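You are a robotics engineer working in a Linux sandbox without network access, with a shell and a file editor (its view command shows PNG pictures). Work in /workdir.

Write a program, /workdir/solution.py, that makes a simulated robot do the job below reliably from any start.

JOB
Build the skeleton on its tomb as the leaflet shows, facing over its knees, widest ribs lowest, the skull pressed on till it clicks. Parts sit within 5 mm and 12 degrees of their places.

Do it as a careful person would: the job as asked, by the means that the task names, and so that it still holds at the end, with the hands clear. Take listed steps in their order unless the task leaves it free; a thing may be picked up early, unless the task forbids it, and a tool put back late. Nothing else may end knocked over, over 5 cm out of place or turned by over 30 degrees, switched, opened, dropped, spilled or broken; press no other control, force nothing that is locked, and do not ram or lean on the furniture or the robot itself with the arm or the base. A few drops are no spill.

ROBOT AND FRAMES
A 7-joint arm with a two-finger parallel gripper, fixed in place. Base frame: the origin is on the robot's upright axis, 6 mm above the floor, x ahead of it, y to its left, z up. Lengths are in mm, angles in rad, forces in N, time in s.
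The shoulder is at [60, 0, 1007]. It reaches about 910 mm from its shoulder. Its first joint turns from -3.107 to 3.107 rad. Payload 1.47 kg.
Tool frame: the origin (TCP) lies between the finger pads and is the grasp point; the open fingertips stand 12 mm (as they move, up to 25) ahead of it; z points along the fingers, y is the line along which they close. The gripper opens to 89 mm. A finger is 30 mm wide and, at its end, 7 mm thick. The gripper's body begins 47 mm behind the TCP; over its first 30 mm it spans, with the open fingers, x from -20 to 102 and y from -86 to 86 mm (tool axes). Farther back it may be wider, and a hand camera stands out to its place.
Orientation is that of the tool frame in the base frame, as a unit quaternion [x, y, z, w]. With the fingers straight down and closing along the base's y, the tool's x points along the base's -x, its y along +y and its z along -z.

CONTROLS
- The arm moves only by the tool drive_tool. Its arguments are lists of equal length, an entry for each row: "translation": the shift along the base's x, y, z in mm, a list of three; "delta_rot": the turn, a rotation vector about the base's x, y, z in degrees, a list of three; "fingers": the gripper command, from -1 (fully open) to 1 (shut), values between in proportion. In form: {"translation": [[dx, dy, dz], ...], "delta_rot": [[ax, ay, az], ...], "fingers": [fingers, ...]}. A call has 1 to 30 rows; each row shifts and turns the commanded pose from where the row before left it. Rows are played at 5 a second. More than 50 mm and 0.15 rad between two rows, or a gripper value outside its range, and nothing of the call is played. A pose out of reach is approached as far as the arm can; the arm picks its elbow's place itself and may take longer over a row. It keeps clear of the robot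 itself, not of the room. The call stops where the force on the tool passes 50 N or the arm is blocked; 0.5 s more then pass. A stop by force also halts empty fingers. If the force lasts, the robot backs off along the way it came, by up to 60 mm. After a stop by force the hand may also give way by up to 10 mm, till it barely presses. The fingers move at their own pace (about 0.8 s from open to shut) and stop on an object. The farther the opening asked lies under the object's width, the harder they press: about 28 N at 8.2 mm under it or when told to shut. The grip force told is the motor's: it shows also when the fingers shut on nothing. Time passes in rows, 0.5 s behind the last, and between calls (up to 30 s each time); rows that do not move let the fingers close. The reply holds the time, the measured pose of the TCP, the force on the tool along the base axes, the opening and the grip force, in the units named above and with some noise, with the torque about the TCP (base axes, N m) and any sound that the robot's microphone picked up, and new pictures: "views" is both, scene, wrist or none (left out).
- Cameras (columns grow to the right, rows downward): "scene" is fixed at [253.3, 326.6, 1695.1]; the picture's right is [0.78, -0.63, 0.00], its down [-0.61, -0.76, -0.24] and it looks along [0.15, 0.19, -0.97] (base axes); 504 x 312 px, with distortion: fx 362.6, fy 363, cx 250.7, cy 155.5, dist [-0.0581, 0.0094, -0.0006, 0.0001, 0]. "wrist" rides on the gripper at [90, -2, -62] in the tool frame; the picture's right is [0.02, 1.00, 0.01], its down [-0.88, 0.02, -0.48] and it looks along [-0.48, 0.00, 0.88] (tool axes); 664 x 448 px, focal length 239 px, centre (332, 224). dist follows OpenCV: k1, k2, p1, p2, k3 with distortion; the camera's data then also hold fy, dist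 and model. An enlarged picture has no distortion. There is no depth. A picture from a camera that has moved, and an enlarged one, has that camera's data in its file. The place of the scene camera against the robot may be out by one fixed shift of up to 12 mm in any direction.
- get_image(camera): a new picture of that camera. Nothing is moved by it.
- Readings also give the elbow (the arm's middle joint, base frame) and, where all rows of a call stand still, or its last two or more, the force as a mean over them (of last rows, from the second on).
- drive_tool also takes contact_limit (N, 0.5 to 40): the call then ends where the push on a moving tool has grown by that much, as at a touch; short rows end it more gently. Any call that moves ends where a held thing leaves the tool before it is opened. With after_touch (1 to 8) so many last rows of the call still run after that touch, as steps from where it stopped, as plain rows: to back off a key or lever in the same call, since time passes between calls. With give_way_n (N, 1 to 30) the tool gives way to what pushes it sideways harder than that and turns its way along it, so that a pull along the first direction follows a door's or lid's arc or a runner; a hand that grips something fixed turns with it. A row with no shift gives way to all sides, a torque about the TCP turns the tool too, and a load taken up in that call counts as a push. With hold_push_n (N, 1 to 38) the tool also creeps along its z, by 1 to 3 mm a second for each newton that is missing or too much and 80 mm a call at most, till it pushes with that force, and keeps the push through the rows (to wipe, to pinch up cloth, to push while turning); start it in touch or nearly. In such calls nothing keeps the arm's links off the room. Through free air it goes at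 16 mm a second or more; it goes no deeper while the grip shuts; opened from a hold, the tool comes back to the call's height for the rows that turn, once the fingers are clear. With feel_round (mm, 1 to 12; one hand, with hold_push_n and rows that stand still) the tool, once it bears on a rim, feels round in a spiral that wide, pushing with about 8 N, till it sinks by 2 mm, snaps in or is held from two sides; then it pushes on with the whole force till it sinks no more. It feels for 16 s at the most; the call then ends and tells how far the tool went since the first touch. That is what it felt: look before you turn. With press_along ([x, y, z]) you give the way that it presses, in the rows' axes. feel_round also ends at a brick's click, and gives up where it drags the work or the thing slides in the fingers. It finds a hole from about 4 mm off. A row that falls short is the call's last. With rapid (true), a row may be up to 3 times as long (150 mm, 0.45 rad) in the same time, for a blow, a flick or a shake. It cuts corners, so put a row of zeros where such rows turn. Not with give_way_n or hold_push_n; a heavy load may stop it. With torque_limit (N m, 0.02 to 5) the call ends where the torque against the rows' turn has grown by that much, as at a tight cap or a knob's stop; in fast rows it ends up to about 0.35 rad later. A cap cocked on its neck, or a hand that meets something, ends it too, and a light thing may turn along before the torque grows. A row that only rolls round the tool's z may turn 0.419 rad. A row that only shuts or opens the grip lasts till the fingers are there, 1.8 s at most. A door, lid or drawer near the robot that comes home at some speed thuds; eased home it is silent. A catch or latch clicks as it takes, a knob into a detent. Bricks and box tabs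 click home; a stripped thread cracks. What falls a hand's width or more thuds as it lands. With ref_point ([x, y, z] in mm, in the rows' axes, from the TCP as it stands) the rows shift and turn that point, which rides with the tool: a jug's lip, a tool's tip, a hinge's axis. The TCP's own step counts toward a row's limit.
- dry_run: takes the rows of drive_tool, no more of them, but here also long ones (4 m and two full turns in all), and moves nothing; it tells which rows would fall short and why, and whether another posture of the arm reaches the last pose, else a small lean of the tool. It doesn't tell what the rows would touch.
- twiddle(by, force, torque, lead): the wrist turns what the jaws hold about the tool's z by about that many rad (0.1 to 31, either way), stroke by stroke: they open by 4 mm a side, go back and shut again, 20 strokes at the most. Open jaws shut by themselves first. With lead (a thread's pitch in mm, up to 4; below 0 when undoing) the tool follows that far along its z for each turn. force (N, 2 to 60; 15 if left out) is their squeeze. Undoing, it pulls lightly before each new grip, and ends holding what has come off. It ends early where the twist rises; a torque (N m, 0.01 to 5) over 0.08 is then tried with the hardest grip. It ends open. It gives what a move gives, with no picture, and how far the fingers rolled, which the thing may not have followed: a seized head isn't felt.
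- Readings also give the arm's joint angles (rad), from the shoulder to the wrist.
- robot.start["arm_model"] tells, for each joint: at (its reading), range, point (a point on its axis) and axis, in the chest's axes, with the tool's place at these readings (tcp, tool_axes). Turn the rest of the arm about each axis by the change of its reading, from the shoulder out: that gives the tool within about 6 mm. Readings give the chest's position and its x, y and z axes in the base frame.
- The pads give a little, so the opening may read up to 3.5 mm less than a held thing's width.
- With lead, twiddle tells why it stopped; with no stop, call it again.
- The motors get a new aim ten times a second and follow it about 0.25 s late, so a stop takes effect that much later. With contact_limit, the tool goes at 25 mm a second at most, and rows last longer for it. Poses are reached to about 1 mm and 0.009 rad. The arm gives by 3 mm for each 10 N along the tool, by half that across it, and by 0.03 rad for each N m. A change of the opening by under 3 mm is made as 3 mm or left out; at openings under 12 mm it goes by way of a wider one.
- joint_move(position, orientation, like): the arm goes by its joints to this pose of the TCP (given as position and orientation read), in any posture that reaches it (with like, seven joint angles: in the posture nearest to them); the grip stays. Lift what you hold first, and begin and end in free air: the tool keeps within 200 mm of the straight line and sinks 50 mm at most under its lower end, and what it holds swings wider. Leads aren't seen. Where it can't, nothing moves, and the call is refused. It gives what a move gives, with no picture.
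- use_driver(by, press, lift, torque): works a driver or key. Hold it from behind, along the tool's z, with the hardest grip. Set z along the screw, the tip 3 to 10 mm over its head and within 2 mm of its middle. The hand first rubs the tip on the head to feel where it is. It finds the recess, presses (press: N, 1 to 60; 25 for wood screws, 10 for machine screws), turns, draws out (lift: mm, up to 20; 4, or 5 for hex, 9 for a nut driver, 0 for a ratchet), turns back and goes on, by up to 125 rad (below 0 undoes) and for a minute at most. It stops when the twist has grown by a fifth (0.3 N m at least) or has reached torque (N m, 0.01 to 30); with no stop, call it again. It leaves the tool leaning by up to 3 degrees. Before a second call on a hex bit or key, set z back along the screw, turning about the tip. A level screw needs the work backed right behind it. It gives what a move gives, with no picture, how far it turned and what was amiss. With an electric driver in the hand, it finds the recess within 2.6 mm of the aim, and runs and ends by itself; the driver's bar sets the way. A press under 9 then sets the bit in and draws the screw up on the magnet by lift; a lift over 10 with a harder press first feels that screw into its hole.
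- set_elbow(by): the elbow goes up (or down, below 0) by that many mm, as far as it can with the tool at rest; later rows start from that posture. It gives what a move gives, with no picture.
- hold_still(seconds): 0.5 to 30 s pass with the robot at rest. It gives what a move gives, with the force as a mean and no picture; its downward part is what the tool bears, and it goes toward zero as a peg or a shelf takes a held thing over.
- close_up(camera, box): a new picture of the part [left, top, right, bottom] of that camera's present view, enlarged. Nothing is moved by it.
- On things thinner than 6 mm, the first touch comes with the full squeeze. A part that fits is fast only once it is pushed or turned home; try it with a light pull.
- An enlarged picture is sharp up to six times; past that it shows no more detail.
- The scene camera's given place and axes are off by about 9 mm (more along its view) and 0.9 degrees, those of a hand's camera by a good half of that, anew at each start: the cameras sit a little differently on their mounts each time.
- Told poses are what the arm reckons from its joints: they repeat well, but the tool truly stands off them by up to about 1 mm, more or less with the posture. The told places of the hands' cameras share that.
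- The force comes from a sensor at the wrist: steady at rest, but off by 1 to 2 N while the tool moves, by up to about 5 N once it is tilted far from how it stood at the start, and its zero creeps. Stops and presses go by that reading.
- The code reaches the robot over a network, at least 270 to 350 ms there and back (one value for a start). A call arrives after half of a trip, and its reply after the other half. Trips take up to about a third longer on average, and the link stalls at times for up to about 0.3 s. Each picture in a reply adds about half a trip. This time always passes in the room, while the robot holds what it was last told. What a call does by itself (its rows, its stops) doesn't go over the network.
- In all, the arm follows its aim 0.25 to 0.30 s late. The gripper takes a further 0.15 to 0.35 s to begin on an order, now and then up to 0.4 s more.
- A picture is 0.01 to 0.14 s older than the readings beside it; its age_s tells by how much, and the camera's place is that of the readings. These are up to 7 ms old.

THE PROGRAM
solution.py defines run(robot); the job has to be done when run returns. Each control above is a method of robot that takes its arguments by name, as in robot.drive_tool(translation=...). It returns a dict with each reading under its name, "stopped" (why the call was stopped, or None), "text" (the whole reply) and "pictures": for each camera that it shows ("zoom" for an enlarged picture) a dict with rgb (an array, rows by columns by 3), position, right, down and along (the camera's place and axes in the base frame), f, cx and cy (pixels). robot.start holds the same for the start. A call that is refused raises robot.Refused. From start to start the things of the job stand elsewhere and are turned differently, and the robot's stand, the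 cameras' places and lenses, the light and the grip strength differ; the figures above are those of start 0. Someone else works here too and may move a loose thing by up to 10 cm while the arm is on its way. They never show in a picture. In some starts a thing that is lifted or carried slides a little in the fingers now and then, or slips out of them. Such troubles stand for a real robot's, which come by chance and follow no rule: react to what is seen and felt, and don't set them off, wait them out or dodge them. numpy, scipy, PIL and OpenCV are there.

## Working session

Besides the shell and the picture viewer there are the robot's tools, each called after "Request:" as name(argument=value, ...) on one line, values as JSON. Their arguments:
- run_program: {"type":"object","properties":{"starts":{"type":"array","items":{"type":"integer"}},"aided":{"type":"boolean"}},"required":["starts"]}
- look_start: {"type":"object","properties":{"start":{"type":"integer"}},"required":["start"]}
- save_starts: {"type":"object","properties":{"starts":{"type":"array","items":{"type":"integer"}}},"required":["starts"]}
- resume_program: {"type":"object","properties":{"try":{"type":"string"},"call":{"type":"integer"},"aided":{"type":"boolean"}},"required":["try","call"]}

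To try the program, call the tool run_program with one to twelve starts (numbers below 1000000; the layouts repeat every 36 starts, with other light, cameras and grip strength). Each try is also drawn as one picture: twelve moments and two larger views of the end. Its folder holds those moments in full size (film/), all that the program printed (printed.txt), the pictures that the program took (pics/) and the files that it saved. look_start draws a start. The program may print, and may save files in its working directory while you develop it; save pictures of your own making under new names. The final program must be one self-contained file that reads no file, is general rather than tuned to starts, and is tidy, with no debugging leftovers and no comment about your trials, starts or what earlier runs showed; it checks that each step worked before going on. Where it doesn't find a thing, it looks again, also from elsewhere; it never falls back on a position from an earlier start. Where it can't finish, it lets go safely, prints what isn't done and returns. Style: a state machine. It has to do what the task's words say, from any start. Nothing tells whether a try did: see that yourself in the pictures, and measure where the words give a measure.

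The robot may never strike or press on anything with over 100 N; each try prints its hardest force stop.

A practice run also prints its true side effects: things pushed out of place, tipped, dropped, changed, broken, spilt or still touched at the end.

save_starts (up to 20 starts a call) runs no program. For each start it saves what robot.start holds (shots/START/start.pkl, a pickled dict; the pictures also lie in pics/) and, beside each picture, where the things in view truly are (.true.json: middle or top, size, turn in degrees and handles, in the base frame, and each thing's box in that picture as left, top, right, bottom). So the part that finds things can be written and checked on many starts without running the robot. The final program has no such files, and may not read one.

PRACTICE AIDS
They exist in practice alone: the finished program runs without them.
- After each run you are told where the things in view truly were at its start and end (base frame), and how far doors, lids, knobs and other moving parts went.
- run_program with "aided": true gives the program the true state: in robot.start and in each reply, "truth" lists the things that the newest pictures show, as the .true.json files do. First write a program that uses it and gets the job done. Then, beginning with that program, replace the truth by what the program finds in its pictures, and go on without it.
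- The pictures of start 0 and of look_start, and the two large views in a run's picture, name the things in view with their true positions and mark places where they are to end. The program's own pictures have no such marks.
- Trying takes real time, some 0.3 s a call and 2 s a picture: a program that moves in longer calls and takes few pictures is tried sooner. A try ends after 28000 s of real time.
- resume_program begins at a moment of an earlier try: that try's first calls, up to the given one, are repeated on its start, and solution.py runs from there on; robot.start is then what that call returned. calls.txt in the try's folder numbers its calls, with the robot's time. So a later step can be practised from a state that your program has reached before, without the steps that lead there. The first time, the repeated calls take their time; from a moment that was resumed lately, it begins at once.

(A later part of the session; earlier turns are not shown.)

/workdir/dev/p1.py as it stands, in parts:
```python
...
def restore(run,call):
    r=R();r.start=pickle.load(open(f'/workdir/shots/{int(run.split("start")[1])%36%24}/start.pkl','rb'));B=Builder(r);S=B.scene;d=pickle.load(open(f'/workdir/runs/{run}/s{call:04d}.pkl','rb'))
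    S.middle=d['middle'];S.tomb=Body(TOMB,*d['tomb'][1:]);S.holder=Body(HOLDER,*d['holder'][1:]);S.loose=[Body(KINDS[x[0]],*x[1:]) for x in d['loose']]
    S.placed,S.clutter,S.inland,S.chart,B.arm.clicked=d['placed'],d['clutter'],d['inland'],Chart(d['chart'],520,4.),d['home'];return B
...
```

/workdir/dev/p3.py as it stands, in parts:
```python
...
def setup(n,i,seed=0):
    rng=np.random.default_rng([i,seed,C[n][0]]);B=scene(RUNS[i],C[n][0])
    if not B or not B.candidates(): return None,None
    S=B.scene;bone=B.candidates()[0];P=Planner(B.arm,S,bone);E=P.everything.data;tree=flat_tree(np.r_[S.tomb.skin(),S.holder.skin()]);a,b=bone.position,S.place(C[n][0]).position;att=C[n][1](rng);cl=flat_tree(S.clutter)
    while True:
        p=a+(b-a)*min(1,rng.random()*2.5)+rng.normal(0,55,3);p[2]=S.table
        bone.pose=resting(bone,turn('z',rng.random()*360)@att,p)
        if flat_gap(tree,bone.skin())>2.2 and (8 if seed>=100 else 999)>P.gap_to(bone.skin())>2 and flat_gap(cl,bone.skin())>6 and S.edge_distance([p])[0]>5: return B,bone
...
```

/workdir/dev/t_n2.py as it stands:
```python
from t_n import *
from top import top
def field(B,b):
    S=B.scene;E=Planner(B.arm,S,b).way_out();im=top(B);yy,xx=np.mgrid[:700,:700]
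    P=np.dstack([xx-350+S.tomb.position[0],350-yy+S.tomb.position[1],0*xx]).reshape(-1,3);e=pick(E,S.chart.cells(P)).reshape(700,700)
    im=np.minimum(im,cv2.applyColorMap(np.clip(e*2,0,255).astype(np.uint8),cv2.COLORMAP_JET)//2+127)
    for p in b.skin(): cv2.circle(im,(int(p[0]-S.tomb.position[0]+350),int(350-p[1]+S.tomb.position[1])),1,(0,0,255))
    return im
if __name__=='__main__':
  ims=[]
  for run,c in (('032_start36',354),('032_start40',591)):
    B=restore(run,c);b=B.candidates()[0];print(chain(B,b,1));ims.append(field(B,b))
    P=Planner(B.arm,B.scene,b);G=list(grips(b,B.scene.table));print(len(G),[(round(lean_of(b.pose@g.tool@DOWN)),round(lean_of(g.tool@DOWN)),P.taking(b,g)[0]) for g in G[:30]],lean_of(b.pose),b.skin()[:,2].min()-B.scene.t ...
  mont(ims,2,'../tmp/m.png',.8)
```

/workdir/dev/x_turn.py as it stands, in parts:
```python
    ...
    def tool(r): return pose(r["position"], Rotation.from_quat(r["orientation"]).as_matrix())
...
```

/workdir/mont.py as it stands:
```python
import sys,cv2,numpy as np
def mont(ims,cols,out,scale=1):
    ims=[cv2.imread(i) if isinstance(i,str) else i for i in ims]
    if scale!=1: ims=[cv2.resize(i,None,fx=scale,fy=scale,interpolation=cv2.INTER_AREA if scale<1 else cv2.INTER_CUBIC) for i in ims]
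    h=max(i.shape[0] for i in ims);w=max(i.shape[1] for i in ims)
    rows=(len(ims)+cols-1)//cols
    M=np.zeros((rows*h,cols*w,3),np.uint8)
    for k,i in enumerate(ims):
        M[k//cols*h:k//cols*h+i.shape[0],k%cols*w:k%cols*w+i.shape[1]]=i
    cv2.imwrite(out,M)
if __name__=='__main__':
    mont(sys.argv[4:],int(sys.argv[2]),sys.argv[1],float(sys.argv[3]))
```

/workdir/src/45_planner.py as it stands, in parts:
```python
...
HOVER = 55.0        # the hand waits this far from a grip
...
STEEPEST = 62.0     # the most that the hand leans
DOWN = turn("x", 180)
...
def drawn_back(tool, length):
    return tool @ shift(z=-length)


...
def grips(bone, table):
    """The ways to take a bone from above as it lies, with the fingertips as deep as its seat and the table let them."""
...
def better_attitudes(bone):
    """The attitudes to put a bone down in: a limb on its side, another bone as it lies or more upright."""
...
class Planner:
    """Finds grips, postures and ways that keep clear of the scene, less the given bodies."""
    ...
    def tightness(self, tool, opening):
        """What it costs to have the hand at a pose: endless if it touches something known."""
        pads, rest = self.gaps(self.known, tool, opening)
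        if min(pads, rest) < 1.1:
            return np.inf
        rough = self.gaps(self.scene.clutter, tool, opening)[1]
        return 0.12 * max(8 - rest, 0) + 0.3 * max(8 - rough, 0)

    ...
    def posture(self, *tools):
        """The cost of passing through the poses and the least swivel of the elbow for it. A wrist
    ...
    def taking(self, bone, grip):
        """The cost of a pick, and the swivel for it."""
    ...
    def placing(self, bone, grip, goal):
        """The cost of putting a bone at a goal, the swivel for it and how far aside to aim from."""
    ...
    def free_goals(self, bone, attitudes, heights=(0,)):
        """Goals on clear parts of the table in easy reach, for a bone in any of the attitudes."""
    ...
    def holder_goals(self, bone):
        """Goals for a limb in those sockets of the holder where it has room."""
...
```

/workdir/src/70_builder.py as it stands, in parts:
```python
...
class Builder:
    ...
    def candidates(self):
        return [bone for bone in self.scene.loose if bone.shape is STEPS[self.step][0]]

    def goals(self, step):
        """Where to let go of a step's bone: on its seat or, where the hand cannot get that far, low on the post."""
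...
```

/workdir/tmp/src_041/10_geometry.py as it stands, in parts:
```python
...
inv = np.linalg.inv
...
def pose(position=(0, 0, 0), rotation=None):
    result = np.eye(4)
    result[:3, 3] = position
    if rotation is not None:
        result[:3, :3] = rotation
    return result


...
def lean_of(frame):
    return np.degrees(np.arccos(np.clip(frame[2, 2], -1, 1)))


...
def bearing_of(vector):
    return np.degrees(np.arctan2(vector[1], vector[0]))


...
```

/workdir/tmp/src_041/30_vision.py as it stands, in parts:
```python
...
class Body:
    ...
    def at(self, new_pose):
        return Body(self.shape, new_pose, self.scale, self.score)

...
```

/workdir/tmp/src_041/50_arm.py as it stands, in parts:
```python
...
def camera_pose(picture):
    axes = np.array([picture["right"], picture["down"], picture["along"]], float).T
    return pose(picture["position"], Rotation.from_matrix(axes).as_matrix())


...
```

```bash
cd /workdir && grep -E 'STOP|!!|thud|plan |NUDGE|END|TIGHT' runs/045_start73/log.txt | sed -E 's/ +/ /g' | cut -c1-150 | head -8; ls runs/045_start73/s0*.pkl | head -4; cd dev; cat > q8.py <<'EOF'
from p3 import *
def rep(B,bone):
    S=B.scene;P=Planner(B.arm,S,bone);H=P.holder_goals(bone);F=B.goals(B.step)
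    print('table',S.table,'scale',S.scale,'mount',B.arm.mount[:3,3],'z row',bone.pose[2])
    for g in P.free_goals(bone,better_attitudes(bone)):
        b=bone.at(g.pose);ok=[]
        for gr in grips(b,S.table):
            if any(lean_of(h.pose@gr.tool@DOWN)<=STEEPEST and P.placing(b,gr,h)[0]<np.inf for h in H+F):
                t=b.pose@gr.tool;hv=drawn_back(t,HOVER)
                ok.append((round(lean_of(t@DOWN)),'OK' if P.taking(b,gr)[0]<np.inf else 'hit' if P.tightness(t,gr.opening)+P.tightness(hv,gr.opening)==np.inf else 'post' if P.posture(t,hv)[0]==np.inf else 'self'))
        print(g.pose[:2,3].round(),round(bearing_of(g.pose[:,2])),round(g.cost,1),dict(Counter(ok)),flush=True)
if sys.argv[1]=='a':
    B=restore('045_start73',int(sorted(glob.glob('../runs/045_start73/s0*.pkl'))[2][-8:-4]));rep(B,B.candidates()[0])
else: rep(*setup('leg',16,0))
EOF
(timeout 570 python3 q8.py a > ../tmp/a.txt 2>&1 & timeout 570 python3 q8.py b > ../tmp/b.txt 2>&1; wait); cat ../tmp/a.txt ../tmp/b.txt; cat ../runs/045_start73/pics/*wrist.json | head -c 600;  python3 - <<'EOF'
from lib import *
for s in (0,1,2,3,4,5):
    st=pickle.load(open(f'/workdir/shots/{s}/start.pkl','rb'));print(s,(inv(pose(st['position'],Rotation.from_quat(st['orientation']).as_matrix()))@camera_pose(st['pictures']['wrist']))[:3,3])
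d=pickle.load(open('/workdir/runs/045_start73/round1.pkl','rb'))['views'][0];print((inv(d['tool'])@d['camera'])[:3,3])
EOF
```

```text
 plan leg w 12.9 mid [ 0. 0. 17.9] lean 3/3 sw 0.0/0.0 aside 15 to None cost 15.39 x [-0.1 1. 0. ]
 plan leg w 12.8 mid [ 0. 0. 20.] lean 1/1 sw 0.0/0.0 aside 15 to None cost 15.95 x [-0. 1. -0.]
 plan leg w 12.8 mid [ 0. 0. 20.3] lean 1/1 sw 0.0/0.0 aside 15 to None cost 16.04 x [-0. 1. -0.]
 plan leg w 12.8 mid [ 0. 0. 17.4] lean 1/1 sw 0.0/0.0 aside 15 to None cost 15.55 x [-0. 1. -0.]
 plan leg w 12.8 mid [ 0. 0. 17.4] lean 1/1 sw 0.0/0.0 aside 15 to None cost 15.55 x [-0. 1. -0.]
 plan leg w 12.8 mid [ 0. 0. 17.5] lean 1/1 sw 0.0/0.0 aside 15 to None cost 15.55 x [-0. 1. -0.]
 plan leg w 12.8 mid [ 0. 0. 17.5] lean 1/1 sw 0.0/0.0 aside 15 to None cost 15.57 x [-0. 1. -0.]
 plan leg w 12.8 mid [ 0. 0. 17.5] lean 1/1 sw 0.0/0.0 aside 15 to None cost 15.56 x [-0. 1. -0.]
runs/045_start73/s0269.pkl
runs/045_start73/s0285.pkl
runs/045_start73/s0301.pkl
runs/045_start73/s0317.pkl
table 735.7731710088121 scale 1.0712350121077023 mount [ 90.   -4.6 -63.7] z row [  1.     0.01  -0.02 745.47]
[147. 554.] 123 9.5 {(61, 'hit'): 7, (56, 'hit'): 4, (51, 'hit'): 1, (51, 'post'): 1, (56, 'post'): 4, (61, 'post'): 3}
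[117. 564.] 168 9.4 {(61, 'hit'): 7, (56, 'hit'): 4, (51, 'hit'): 1, (51, 'post'): 1, (56, 'post'): 4, (61, 'post'): 3}
[ 89. 550.] -147 9.2 {(61, 'hit'): 7, (56, 'hit'): 4, (51, 'hit'): 1, (51, 'post'): 1, (56, 'post'): 4, (61, 'post'): 3}
[ 79. 520.] -102 9.1 {(61, 'hit'): 7, (56, 'hit'): 4, (51, 'hit'): 1, (51, 'OK'): 1, (56, 'OK'): 4, (61, 'post'): 3}
[ 93. 492.] -57 9.2 {(61, 'hit'): 10, (56, 'hit'): 8, (51, 'hit'): 2}
[123. 482.] -12 9.4 {(61, 'hit'): 10, (56, 'hit'): 8, (51, 'hit'): 2}
[151. 496.] 33 9.5 {(61, 'hit'): 10, (56, 'hit'): 8, (51, 'hit'): 2}
[161. 526.] 78 9.7 {(61, 'hit'): 10, (56, 'hit'): 8, (51, 'hit'): 2}
[ 87. 566.] 123 10.5 {(61, 'hit'): 7, (56, 'hit'): 4, (51, 'hit'): 1, (51, 'post'): 1, (56, 'post'): 4, (61, 'post'): 3}
[ 57. 576.] 168 10.4 {(61, 'hit'): 7, (56, 'hit'): 4, (51, 'hit'): 1, (51, 'post'): 1, (56, 'post'): 4, (61, 'post'): 3}
[ 29. 562.] -147 10.2 {(61, 'hit'): 7, (56, 'hit'): 4, (51, 'hit'): 1, (51, 'post'): 1, (56, 'post'): 4, (61, 'post'): 3}
[ 19. 532.] -102 10.1 {(61, 'hit'): 7, (56, 'hit'): 4, (51, 'hit'): 1, (51, 'OK'): 1, (56, 'OK'): 4, (61, 'post'): 3}
[ 33. 504.] -57 10.2 {(61, 'hit'): 10, (56, 'hit'): 8, (51, 'hit'): 1, (51, 'OK'): 1}
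[ 63. 494.] -12 10.4 {(61, 'hit'): 10, (56, 'hit'): 5, (51, 'hit'): 1, (51, 'post'): 1, (56, 'post'): 3}
[ 91. 508.] 33 10.5 {(61, 'hit'): 10, (56, 'hit'): 8, (51, 'hit'): 2}
[101. 538.] 78 10.7 {(61, 'hit'): 7, (56, 'hit'): 4, (51, 'hit'): 1, (51, 'post'): 1, (56, 'post'): 4, (61, 'post'): 3}
table 750.275616947962 scale 1.0364607747802856 mount [ 84.     0.87 -60.4 ] z row [ -1.    0.    0.  758.5]
[ 72. 589.] 130 9.4 {(60, 'post'): 3, (60, 'hit'): 3}
[ 93. 568.] 175 9.3 {(60, 'post'): 3, (60, 'hit'): 3}
[124. 569.] -140 9.1 {(60, 'post'): 3, (60, 'hit'): 3}
[145. 591.] -95 9.0 {(60, 'OK'): 3, (60, 'hit'): 3}
[144. 621.] -50 9.1 {(60, 'OK'): 3, (60, 'hit'): 3}
[122. 642.] -5 9.3 {(60, 'hit'): 6}
[ 92. 641.] 40 9.4 {(60, 'post'): 3, (60, 'hit'): 3}
[ 71. 620.] 85 9.6 {(60, 'post'): 3, (60, 'hit'): 3}
[ 64. 649.] 130 10.4 {(60, 'post'): 3, (60, 'hit'): 3}
[ 85. 628.] 175 10.3 {(60, 'post'): 3, (60, 'hit'): 3}
[116. 629.] -140 10.1 {(60, 'post'): 3, (60, 'hit'): 3}
[137. 651.] -95 10.0 {(60, 'OK'): 3, (60, 'hit'): 3}
[136. 681.] -50 10.1 {(60, 'OK'): 3, (60, 'hit'): 3}
[114. 702.] -5 10.3 {(60, 'OK'): 3, (60, 'hit'): 3}
[ 84. 701.] 40 10.4 {(60, 'post'): 3, (60, 'hit'): 3}
[ 63. 680.] 85 10.6 {(60, 'post'): 3, (60, 'hit'): 3}
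{"position": [252.2, 460.3, 1128.8], "right": [0.1149, 0.9933, 0.0053], "down": [0.9658, -0.113, 0.2333], "along": [0.2324, -0.0216, -0.9724], "f": 220.0, "cx": 332.0, "cy": 224.0, "age_s": 0.028}{"position": [296.7, 558.3, 1138.6], "right": [0.9333, -0.359, 0.0141], "down": [-0.3592, -0.9314, 0.0589], "along": [-0.008, -0.0601, -0.9981], "f": 220.0, "cx": 332.0, "cy": 224.0, "age_s": 0.032}{"position": [482.6, 408.0, 1138.5], "right": [0.7215, -0.6924, 0.007], "down": [-0.6914, -0.7198, 0.0629], "along": [-0.0385, -0.0501, -0.998], "f": 220.0, "cx": 332.0, "cy": 224.0, "age_s": 0.021}{"positi0 [ 88.7  -2.2 -62.1]
1 [ 90.   -4.6 -63.7]
2 [ 91.8   1.2 -62.1]
3 [ 90.58  -0.36 -59.58]
4 [ 92.53  -2.03 -64.21]
5 [ 87.4  -3.2 -63.3]
[ 92.35  -0.99 -58.82]
```

```bash
cd /workdir && cat src/45_planner.py
```

```text
# ---------------------------------------------------------------- planning

HOVER = 55.0        # the hand waits this far from a grip
AIM_HEIGHT = 12.0   # a bone is lined up this far over the post or socket
PLAY = 11.0         # the fingers open this much wider than a bone
LOOKOUT = 390.0     # the camera's height over the table when it looks round
EASY_REACH = 665.0  # the post must not be farther from the shoulder
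STEEPEST = 62.0     # the most that the hand leans
DOWN = turn("x", 180)


@dataclass(eq=False)
class Grip:
    """The tool's pose in a bone's frame, the width between the pads and the middle of the
    hold in the tool's frame."""
    tool: np.ndarray
    width: float
    middle: np.ndarray
    cost: float

    @property
    def opening(self):
        return min(self.width + PLAY, Arm.WIDEST)


@dataclass(eq=False)
class Goal:
    """Where a bone is to go, for a step of the leaflet or for the meantime. It slides so far down the post
    or into a socket."""
    pose: np.ndarray
    step: int = None
    slide: float = 0.0
    cost: float = 0.0

    @property
    def retreat(self):
        return max(self.slide + AIM_HEIGHT, HOVER)


@dataclass
class Plan:
    bone: Body
    grip: Grip
    goal: Goal
    pick_swivel: float
    place_swivel: float
    aside: float
    cost: float


def cheapest(options):
    return min(filter(None, options), key=lambda option: option.cost, default=None)


def raised(tool, height):
    return shift(z=height) @ tool


def drawn_back(tool, length):
    return tool @ shift(z=-length)


def lifted_off(tool):
    return [drawn_back(raised(tool, 5), share * HOVER) for share in (0, 0.25, 0.5, 1)]


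def aiming(tool, goal, aside):
    """The tool over its place, and so far aside that the camera sees past the bone."""
    return pose((goal.slide + AIM_HEIGHT) * UP - aside * unit(tool[:3, 0] * (1, 1, 0))) @ tool


def grips(bone, table):
    """The ways to take a bone from above as it lies, with the fingertips as deep as its seat and the table let them."""
    skin, upward = bone.shape.skin() * bone.scale, bone.pose[2, :3]
    for hold, side, angle in itertools.product(bone.shape.holds, (1, -1), range(0, 360, 5)):
        across = side * unit(np.array(hold.line, float))
        if abs(across @ upward) < 0.14:
            across = unit(across - (across @ upward) * upward)
        sideways = unit(np.cross(UP if abs(across[2]) < 0.9 else Y, across))
        axes = np.c_[sideways, across, np.cross(sideways, across)]
        held = pose(np.array(hold.point) * bone.scale, axes) @ turn("y", angle)
        lying = shift(z=-table) @ bone.pose @ held
        if lean_of(lying @ DOWN) > STEEPEST or abs(lying[2, 1]) > 0.45:
            continue
        local = apply(inv(held), skin)
        x, y, z = local[np.abs(local[:, 1]) < hold.span].T
        on_line = max(np.ptp(y[np.hypot(x, z) < 4.0]), THINNEST * bone.scale)
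        floors = np.array([lying[2], held[2] if lean_of(held @ DOWN) <= STEEPEST and hold.point[2] > 0 else lying[2]])
        unseen = 3 * (1 - held[:3, :3] @ unit(np.array([0.76, 0, -0.65])) @ bone.shape.best_seen_from)
        for along in (0, -5, 5, -9, 9) + (-12, 12) * bone.shape.pegged:
            room = floors[:, 3] - along * floors[:, 0] - np.abs(floors[:, :2]) @ (15.5, (on_line + PLAY) / 2 + 8)
            deepest = min(hold.depth, ((room - 1.3) / -floors[:, 2]).min())
            for depth in np.arange(deepest, 1.8 if bone.shape.pegged else 3.0, -3.0):
                covered = y[(np.abs(x + along) < 15.5) & (z < depth + 0.5) & (z > depth - 41)]
                width = max(np.ptp(covered), THINNEST * bone.scale)
                if width < min(on_line + 2.5, Arm.WIDEST - 4):
                    middle = np.array([along, 0, tip_reach(width) - depth])
                    yield Grip(held @ shift(y=(covered.min() + covered.max()) / 2) @ pose(-middle), width, middle,
                               hold.cost + unseen + 4 / (15.5 - abs(along)) + 6 / depth)


def better_attitudes(bone):
    """The attitudes to put a bone down in: a limb on its side, another bone as it lies or more upright."""
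    if bone.shape.pegged:
        flat = "xy".index(bone.shape.tumbles_about)
        tipped = [bone.pose @ turn("yx"[flat], angle) for angle in (0, 90, -90)]
        return [attitude for attitude in tipped if abs(attitude[2, flat]) > 0.95] or [bone.pose]
    axis = unit(np.cross(bone.pose[:3, 2], UP)) if lean_of(bone.pose) < 160 else bone.pose[:3, 0]
    return [turn_about(bone.position, angle * axis) @ bone.pose
            for angle in np.unique(np.minimum((0, 56, 90, 120), round(lean_of(bone.pose))))]


class Planner:
    """Finds grips, postures and ways that keep clear of the scene, less the given bodies."""

    def __init__(self, arm, scene, *without, reserved=np.zeros((0, 3))):
        self.model, self.scene, self.mount = arm.model, scene, arm.mount
        self.body = body_boxes(arm.mount[:3, 3])
        self.known = np.r_[scene.points(*without, clutter=False), reserved]
        self.everything = cKDTree(np.r_[self.known, scene.clutter])

    def gaps(self, points, tool, opening):
        """How far the pads, and how far the rest of the hand, are from the points and the table."""
        local, fingers = apply(inv(tool), points), finger_boxes(opening)
        pads, links, body = (min(gap_to_boxes(local, boxes), lowest_corner(tool, boxes) - self.scene.table)
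                             for boxes in (fingers[::5], np.delete(fingers, (0, 5), 0), self.body))
        return pads, min(links, body - 2.5)

    def gap_to(self, points):
        """How far the points are from everything."""
        return self.everything.query(points, distance_upper_bound=100)[0].min()

    def tightness(self, tool, opening):
        """What it costs to have the hand at a pose: endless if it touches something known."""
        pads, rest = self.gaps(self.known, tool, opening)
        if min(pads, rest) < 1.1:
            return np.inf
        rough = self.gaps(self.scene.clutter, tool, opening)[1]
        return 0.12 * max(8 - rest, 0) + 0.3 * max(8 - rough, 0)

    def shut_in(self, tool, opening):
        """Whether the hand can leave a pose neither upward nor along its own axis."""
        return all(worst(self.tightness(leave(tool, length), opening) for length in range(20, 161, 20)) == np.inf
                   for leave in (raised, drawn_back))

    def forearm_gap(self, joints):
        points = self.model.forward(joints)[1]
        spine = np.r_[np.linspace(points[3], points[5], 10), np.linspace(points[5], points[6], 3)[:2]]
        return self.gap_to(spine) - 60

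    def posture(self, *tools):
        """The cost of passing through the poses and the least swivel of the elbow for it. A wrist
        that is about straight is the last resort."""
        for bend, swivel in itertools.product((0.42, -1.2), (0.0, 0.7, -0.7, 1.1, -1.1, 1.35, -1.35, 1.5, -1.5)):
            rolls = []
            for tool in tools:
                joints = self.model.solve(tool, swivel, 0.3)
                if joints is None or joints[5] < bend or self.forearm_gap(joints) < 10:
                    break
                rolls.append(joints[6])
            if len(rolls) == len(tools) and np.ptp(rolls) < 1.0:
                return 0.8 * abs(swivel) + 3 * (bend < 0), swivel
        return np.inf, None

    def taking(self, bone, grip):
        """The cost of a pick, and the swivel for it."""
        tool = bone.pose @ grip.tool
        hover = drawn_back(tool, HOVER)
        cost = worst(self.tightness(between(tool, hover, share), grip.opening) for share in (0, 0.25, 0.5, 1))
        if cost == np.inf or self.gaps(bone.skin(), tool, grip.width)[1] < 1:
            return np.inf, None
        if any(min(self.gaps(bone.skin(), between(tool, hover, share), grip.opening)) < 1 for share in (0.2, 0.4, 0.7)):
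            return np.inf, None
        strain, swivel = self.posture(tool, hover)
        return (np.inf, None) if swivel is None or self.shut_in(hover, grip.opening) else (cost + strain, swivel)

    def placing(self, bone, grip, goal):
        """The cost of putting a bone at a goal, the swivel for it and how far aside to aim from."""
        tool = goal.pose @ grip.tool
        tools = [raised(tool, height) for height in np.arange(0, goal.slide + AIM_HEIGHT + 12, 12)]
        tools += [drawn_back(tool, share * goal.retreat) for share in (0.3, 1.0)]
        cost = worst(self.tightness(passed, grip.opening - 4) for passed in tools)
        eye, skin = apply(grip.tool, self.mount[:3, 3]), bone.shape.skin() * bone.scale
        shadow = eye + (skin - eye) * (skin[:, 2].min() - AIM_HEIGHT - eye[2]) / np.minimum(skin[:, 2:] - eye[2], -1)
        for aside in (np.clip((shadow @ unit(eye * (1, 1, 0))).max() + 14, 15, 50), 0.0) if cost < np.inf else ():
            aim = aiming(tool, goal, aside)
            load = apply(aim @ inv(grip.tool), skin[::3])
            if self.tightness(aim, grip.width) < np.inf and (not aside or self.gap_to(load) > 6):
                strain, swivel = self.posture(tool, aim, tools[-1])
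                if strain < np.inf and not self.shut_in(tools[-1], grip.opening):
                    blind = bone.shape.pegged and self.hidden(goal.pose[:3, 3], apply(aim, self.mount[:3, 3]), 4)
                    return cost + strain + (aside == 0) + 3 * blind, swivel, aside
        return np.inf, None, None

    def plan(self, bone, goals, failed=()):
        """The best way to take a bone to one of the goals, unlike the failed grips if possible, or None."""
        options, table = [], self.scene.table
        for grip in grips(bone, table):
            cost = grip.cost + lean_of(bone.pose @ grip.tool @ DOWN) ** 2 / 4000
            cost += 2 * sum(norm(rotation_between(grip.tool, other.tool)) < 15 for other in failed)
            fingers = finger_boxes(grip.opening - 4)
            for goal in goals:
                tool = goal.pose @ grip.tool
                if lean_of(tool @ DOWN) <= STEEPEST and lowest_corner(tool, fingers) > table:
                    care = 15 if bone.shape is VERTEBRA and goal.slide else 1  # it rolls unless it falls flat
                    options.append((cost + goal.cost + care * lean_of(tool @ DOWN) ** 2 / 4000, grip, goal))
        best, picks, rivals = None, {}, 0
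        for cost, grip, goal in sorted(options, key=lambda option: option[0]):
            if best and (cost > best.cost - 0.2 or rivals > 400):
                break
            if grip not in picks:
                picks[grip] = self.taking(bone, grip)
            cost += picks[grip][0]
            if cost < (best.cost if best else np.inf):
                rivals += best is not None
                more, swivel, aside = self.placing(bone, grip, goal)
                if cost + more < (best.cost if best else np.inf):
                    best = Plan(bone, grip, goal, picks[grip][1], swivel, aside, cost + more)
        return best

    def free_goals(self, bone, attitudes, heights=(0,)):
        """Goals on clear parts of the table in easy reach, for a bone in any of the attitudes."""
        scene, chart = self.scene, self.scene.chart
        free = np.minimum(chart.distances(np.r_[self.everything.data, scene.leg_room()]), scene.inland + 10)
        merit = np.minimum(free, 100) - 0.15 * np.abs(self.model.reach(chart.grid) - 500)
        merit -= 0.03 * norm(chart.grid - bone.middle, axis=2)
        goals = []
        for rank in range(2):
            spot = chart.peak(merit)
            merit[norm(chart.grid - spot, axis=2) < 60] = -np.inf
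            for attitude, yaw, height in itertools.product(attitudes, range(-135, 181, 45), heights):
                goals.append(Goal(resting(bone, turn("z", yaw) @ attitude, spot + height * UP),
                                  cost=lean_of(attitude) / 10 + rank + abs(yaw) / 300 + height / 4))
        return goals

    def holder_goals(self, bone):
        """Goals for a limb in those sockets of the holder where it has room."""
        holder, skin = self.scene.holder, bone.shape.skin()
        places = [holder.pose @ standing(mouth * bone.scale, yaw)
                  for mouth in HOLDER_SOCKETS for yaw in range(0, 360, 90)]
        above_peg = skin[(skin[:, 2] > 3) | (norm(skin, axis=1) > 20)] * bone.scale
        return [Goal(place, slide=PEG_LENGTH * bone.scale) for place in places
                if bone.shape.pegged and self.gap_to(apply(raised(place, 3), above_peg)) > 4]

    def plan_aside(self, bone, final_goals, failed):
        """A plan to put a bone on the table or a limb into the holder, if possible so that it can go on from there."""
        holder_goals, plans = self.holder_goals(bone), []
        goals = holder_goals + self.free_goals(bone, better_attitudes(bone), (0,) if bone.shape.pegged else (0, 5, 13))
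        while len(plans) < 12 and (plan := self.plan(bone, goals, failed)):
            righted = lean_of(plan.goal.pose) < lean_of(bone.pose) - 20 and not bone.shape.pegged
            if righted or self.plan(bone.at(plan.goal.pose), final_goals + ([] if plan.goal.slide else holder_goals)):
                return plan
            plans.append(plan)
            goals.remove(plan.goal)
        return cheapest(plan for plan in plans if not plan.goal.slide)

    def tomb_move(self):
        """The least move that brings the tomb in easy reach with room for its legs: the tool at
        the post before and after."""
        scene, tomb = self.scene, self.scene.tomb
        post = tomb.point(POST)
        farthest = max(EASY_REACH - 10, self.model.reach(post) - 38)
        foot = tomb.skin()[TOMB.skin()[:, 2] < 1]
        bulk = np.vstack([foot] + [scene.built(step).skin() for step in scene.placed])[::2]
        room, all_things, fixed = scene.leg_room()[::3], flat_tree(self.everything.data), flat_tree(scene.fixtures())
        margin = min(6, flat_gap(all_things, bulk))
        moves = itertools.product(range(-90, 91, 10), range(-90, 91, 10), range(-81, 82, 9))
        for x, y, yaw in sorted(moves, key=lambda move: (np.hypot(*move[:2]) / 45) ** 4 + (move[2] / 30) ** 4):
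            way = np.array([x, y, 0])
            motions = [standing(post + share * way, share * yaw) @ pose(-post) for share in (1, 0.7, 0.4)]
            if (self.model.reach(post + way) > farthest or flat_gap(fixed, apply(motions[0], room)) < 12
                    or scene.edge_distance(apply(motions[0], bulk)).min() < 5
                    or any(flat_gap(all_things, apply(motion, bulk)) < margin for motion in motions)):
                continue
            for side in (0, 180, 90, 270):
                tool = hand_pose(post - 20 * UP, yaw_of(tomb.pose) + side)
                tools = (tool, motions[0] @ tool, raised(tool, HOVER), raised(motions[0] @ tool, HOVER))
                if self.posture(*tools)[0] == 0 and worst(self.tightness(passed, 30) for passed in tools) < 0.5:
                    return tools[:2]
        return None

    def way_out(self):
        """A chart of how hard it is to bring a bone from each cell into the open and in easy reach."""
        scene, chart = self.scene, self.scene.chart
        things = self.everything.data
        free = np.minimum.reduce([chart.distances(things[things[:, 2] > scene.table + 25]),
                                  2.5 * chart.distances(things) + 8, scene.inland])
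        effort = 3 * np.maximum(90 - free, 0) + 0.6 * np.maximum(np.abs(self.model.reach(chart.grid) - 500) - 50, 0)
        toll = chart.grain * (0.2 + (20 / np.maximum(free, 4)) ** 2)
        for rank in (1, 2) * 50:
            neighbours = ndimage.minimum_filter(effort, footprint=ndimage.generate_binary_structure(2, rank))
            effort = np.minimum(effort, neighbours + toll)
        return effort

    def touches(self, bone, on_top, dice):
        """Poses of the shut fingers on top of a bone or low behind it, and the ways in which they can move it."""
        skin, ways = bone.skin(), np.c_[circle(24), np.zeros(24)]
        around = flat_tree(skin).query_ball_point(skin[:, :2], 5)
        tops = skin[[point[2] > skin[near, 2].max() - 0.5 for point, near in zip(skin, around)]]
        for _ in range(4000):
            tilt, roll = dice.choice((0, 0, 20, -20, 40, -40, 60, -60), 2)
            attitude, way = hand_pose((0, 0, 0), dice.uniform(0, 360), tilt) @ turn("x", roll), dice.choice(ways)
            slope, behind = attitude[2, :2], skin[np.argmin(skin @ way)]
            lowest = np.where(np.abs(slope) > 0.01, -np.sign(slope), dice.uniform(-0.7, 0.7, 2)) * (14, 6)
            point = dice.choice(tops) if on_top else np.r_[(behind - 18 * way)[:2], skin[:, 2].min() + 4]
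            tool = pose(point) @ attitude @ pose(-np.r_[lowest, tip_reach(0)])
            if (lean_of(tool @ DOWN) <= STEEPEST and self.can_stroke(tool)
                    and all(min(self.gaps(skin, passed, 0)) > 1 for passed in lifted_off(tool))):
                yield tool, ways if on_top else [way]

    def can_stroke(self, *tools):
        """Whether the shut fingers can pass through the poses and be lifted off the last."""
        return (worst(self.tightness(passed, 0) for passed in [tools[-1]] + lifted_off(tools[-1])) < 1
                and self.posture(*tools, lifted_off(tools[0])[-1])[0] < np.inf
                and not self.shut_in(lifted_off(tools[-1])[-1], 0))

    def nudge(self, bone, on_top, dice):
        """A stroke of the shut fingers that drags or pushes a bone into the open: its first and last pose."""
        effort, skin, strokes = self.way_out(), bone.skin()[::5], []
        for start, ways in itertools.islice(self.touches(bone, on_top, dice), 30 if on_top else 200):
            for way in ways:
                moves = np.arange(0, 121, 6)[:, None] * way
                efforts = [pick(effort, self.scene.chart.cells(skin + move)).mean() for move in moves]
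                for count, move in enumerate(moves, 0 if on_top else -2):
                    end = pose(move) @ start
                    if (count > 0 and efforts[count] > min(efforts[:count]) + 5) or self.tightness(end, 0) >= 1:
                        break
                    if count > 1:
                        strokes.append((efforts[count] + count + lean_of(start @ DOWN) / 5, start, end))
        strokes.sort(key=lambda stroke: stroke[0])
        return next((stroke[1:] for stroke in strokes if self.can_stroke(*stroke[1:])), None)

    def clearance(self, tool, opening, load):
        """How far the hand and its load (points in the tool's frame) are from everything."""
        gap = min(self.gaps(self.everything.data, tool, opening))
        if len(load):
            points = apply(tool, load)
            gap = min(gap, self.everything.query(points, distance_upper_bound=30)[0].min(),
                      points[:, 2].min() - self.scene.table)
        return gap

    def ramp(self, tool, other, solve, level, opening, load):
        """A clear way from a pose to a level: up, aslant or back along the hand or, with a load, toward the
        other pose and then down. Gives its poses, the joints at the last of them and how clear it is."""
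        rise, outward = level - tool[2, 3], heading(self.model.bearing(tool[:3, 3]))
        ways = [[tool, pose(max(rise, 0) * UP + length * outward) @ tool]
                for length in (0, -40, 40, -80, 100, -140, -200)]
        ways.append([tool, drawn_back(tool, max(rise, 0) / max(-tool[2, 2], 0.4))])
        if len(load) and rise < -30:
            sides = [pose(length * heading(bearing_of((other - tool)[:3, 3]) + off)) @ tool
                     for length in (60, 100, 140) for off in (0, 35, -35)]
            ways = [[tool, side, raised(side, rise)] for side in sides
                    if min(self.clearance(raised(side, share * rise), opening, load) for share in (1, 0.7, 0.4)) > 15]
        best = None
        for way in ways:
            joints = [solve(corner) for corner in way[1:]]
            if all(angles is not None for angles in joints):
                passed = [between(one, next_one, share) for one, next_one in zip(way, way[1:])
                          for share in np.linspace(0, 1, int(distance(one, next_one) / 15) + 2)[1:]]
                gap = min(self.clearance(place, opening, load) for place in passed)
                if best is None or gap > max(best[2], 0) + 1:
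                    best = way, joints[-1], gap
                if gap > 4:
                    break
        return best

    def across(self, start, end, steps, straight):
        """The poses at the steps of the joints, with the TCP on a straight line if that is asked for and in reach."""
        tools = [start] + [self.model.forward(step)[0] for step in steps[1:-1]] + [end]
        line = [pose(point, tool[:3, :3]) for point, tool in zip(np.linspace(start, end, len(steps))[:, :3, 3], tools)]
        return line if straight and all(self.model.follow(*pair) is not None for pair in zip(line, steps)) else tools

    def route(self, start, joints, end, swivel, opening, load):
        """The lowest clear way from pose to pose, so that a bone has not far to fall. Gives the poses
        up to the level, those across with their joints, those from the level on, and whether it is tight."""
        best, floor = None, min(start[2, 3], end[2, 3])
        lowest = floor if len(load) else max(floor, self.scene.table + 150)
        for level in np.arange(lowest, max(lowest, self.scene.table + 420) + 1, 25):
            up = self.ramp(start, end, lambda tool: self.model.follow(tool, joints), level, opening, load)
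            down = self.ramp(end, start, lambda tool: self.model.solve(tool, swivel), level, opening, load)
            if up and down:
                count = int((np.abs(down[1] - up[1]) * (30, 30, 15, 20, 12, 15, 8)).max()) + 2
                steps = np.linspace(up[1], down[1], count)
                tools = self.across(up[0][-1], down[0][-1], steps, len(load) > 0)
                gap = min(up[2] + 14, down[2] + 14, *(self.forearm_gap(step) + 5 for step in steps),
                          *(self.clearance(tool, opening, load) for tool in tools))
                if best is None or gap > best[0]:
                    best = gap, up[0], tools, steps, down[0][::-1]
                if gap > 15:
                    break
        if best is None:
            raise Setback("the arm has no way there")
        return *best[1:], best[0] <= 15

    def hidden(self, point, eye, radius):
        """Whether something stands between the eye and a thing of that radius at a point."""
        sight = point + unit(eye - point) * np.arange(2.3 * radius, min(norm(eye - point), 300), radius / 2.5)[:, None]
        return self.everything.query(sight, distance_upper_bound=radius)[0].min() < radius

    def in_view(self, point, tool):
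        x, y, z = apply(inv(tool @ self.mount), point)
        return abs(x) < 0.9 * z and -0.65 * z < y < 0.2 * z

    def lookout(self, point, eyes):
        """A high pose from which the camera sees a point, from another side than the given eyes did, or None."""
        sides = [UP] + [unit(heading(angle) + slope * UP) for slope in (2.2, 1.15) for angle in range(0, 360, 30)]

        def cost(side):
            alike = sum(np.exp(6 * (side @ unit(eye - point) - 1)) for eye in eyes)
            return 2 * alike - side[2] + 1.5 * sum(self.hidden(point, point + LOOKOUT * side, size) for size in (8, 25))

        for side in sorted(sides, key=cost):
            eye = point + side * (self.scene.table + LOOKOUT - point[2]) / side[2]
            for twist, tilt in itertools.product((0, 70, -70, 125, -125), (30, 10, 50)):
                tool = hand_pose((0, 0, 0), self.model.bearing(eye) + twist, tilt)
                tool[:3, 3] = eye - apply(tool, self.mount[:3, 3])
                if (self.in_view(point, tool) and self.clearance(tool, Arm.WIDEST, ()) > 20
                        and self.model.solve(tool, leeway=0.3) is not None):
                    return tool
        return None
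```

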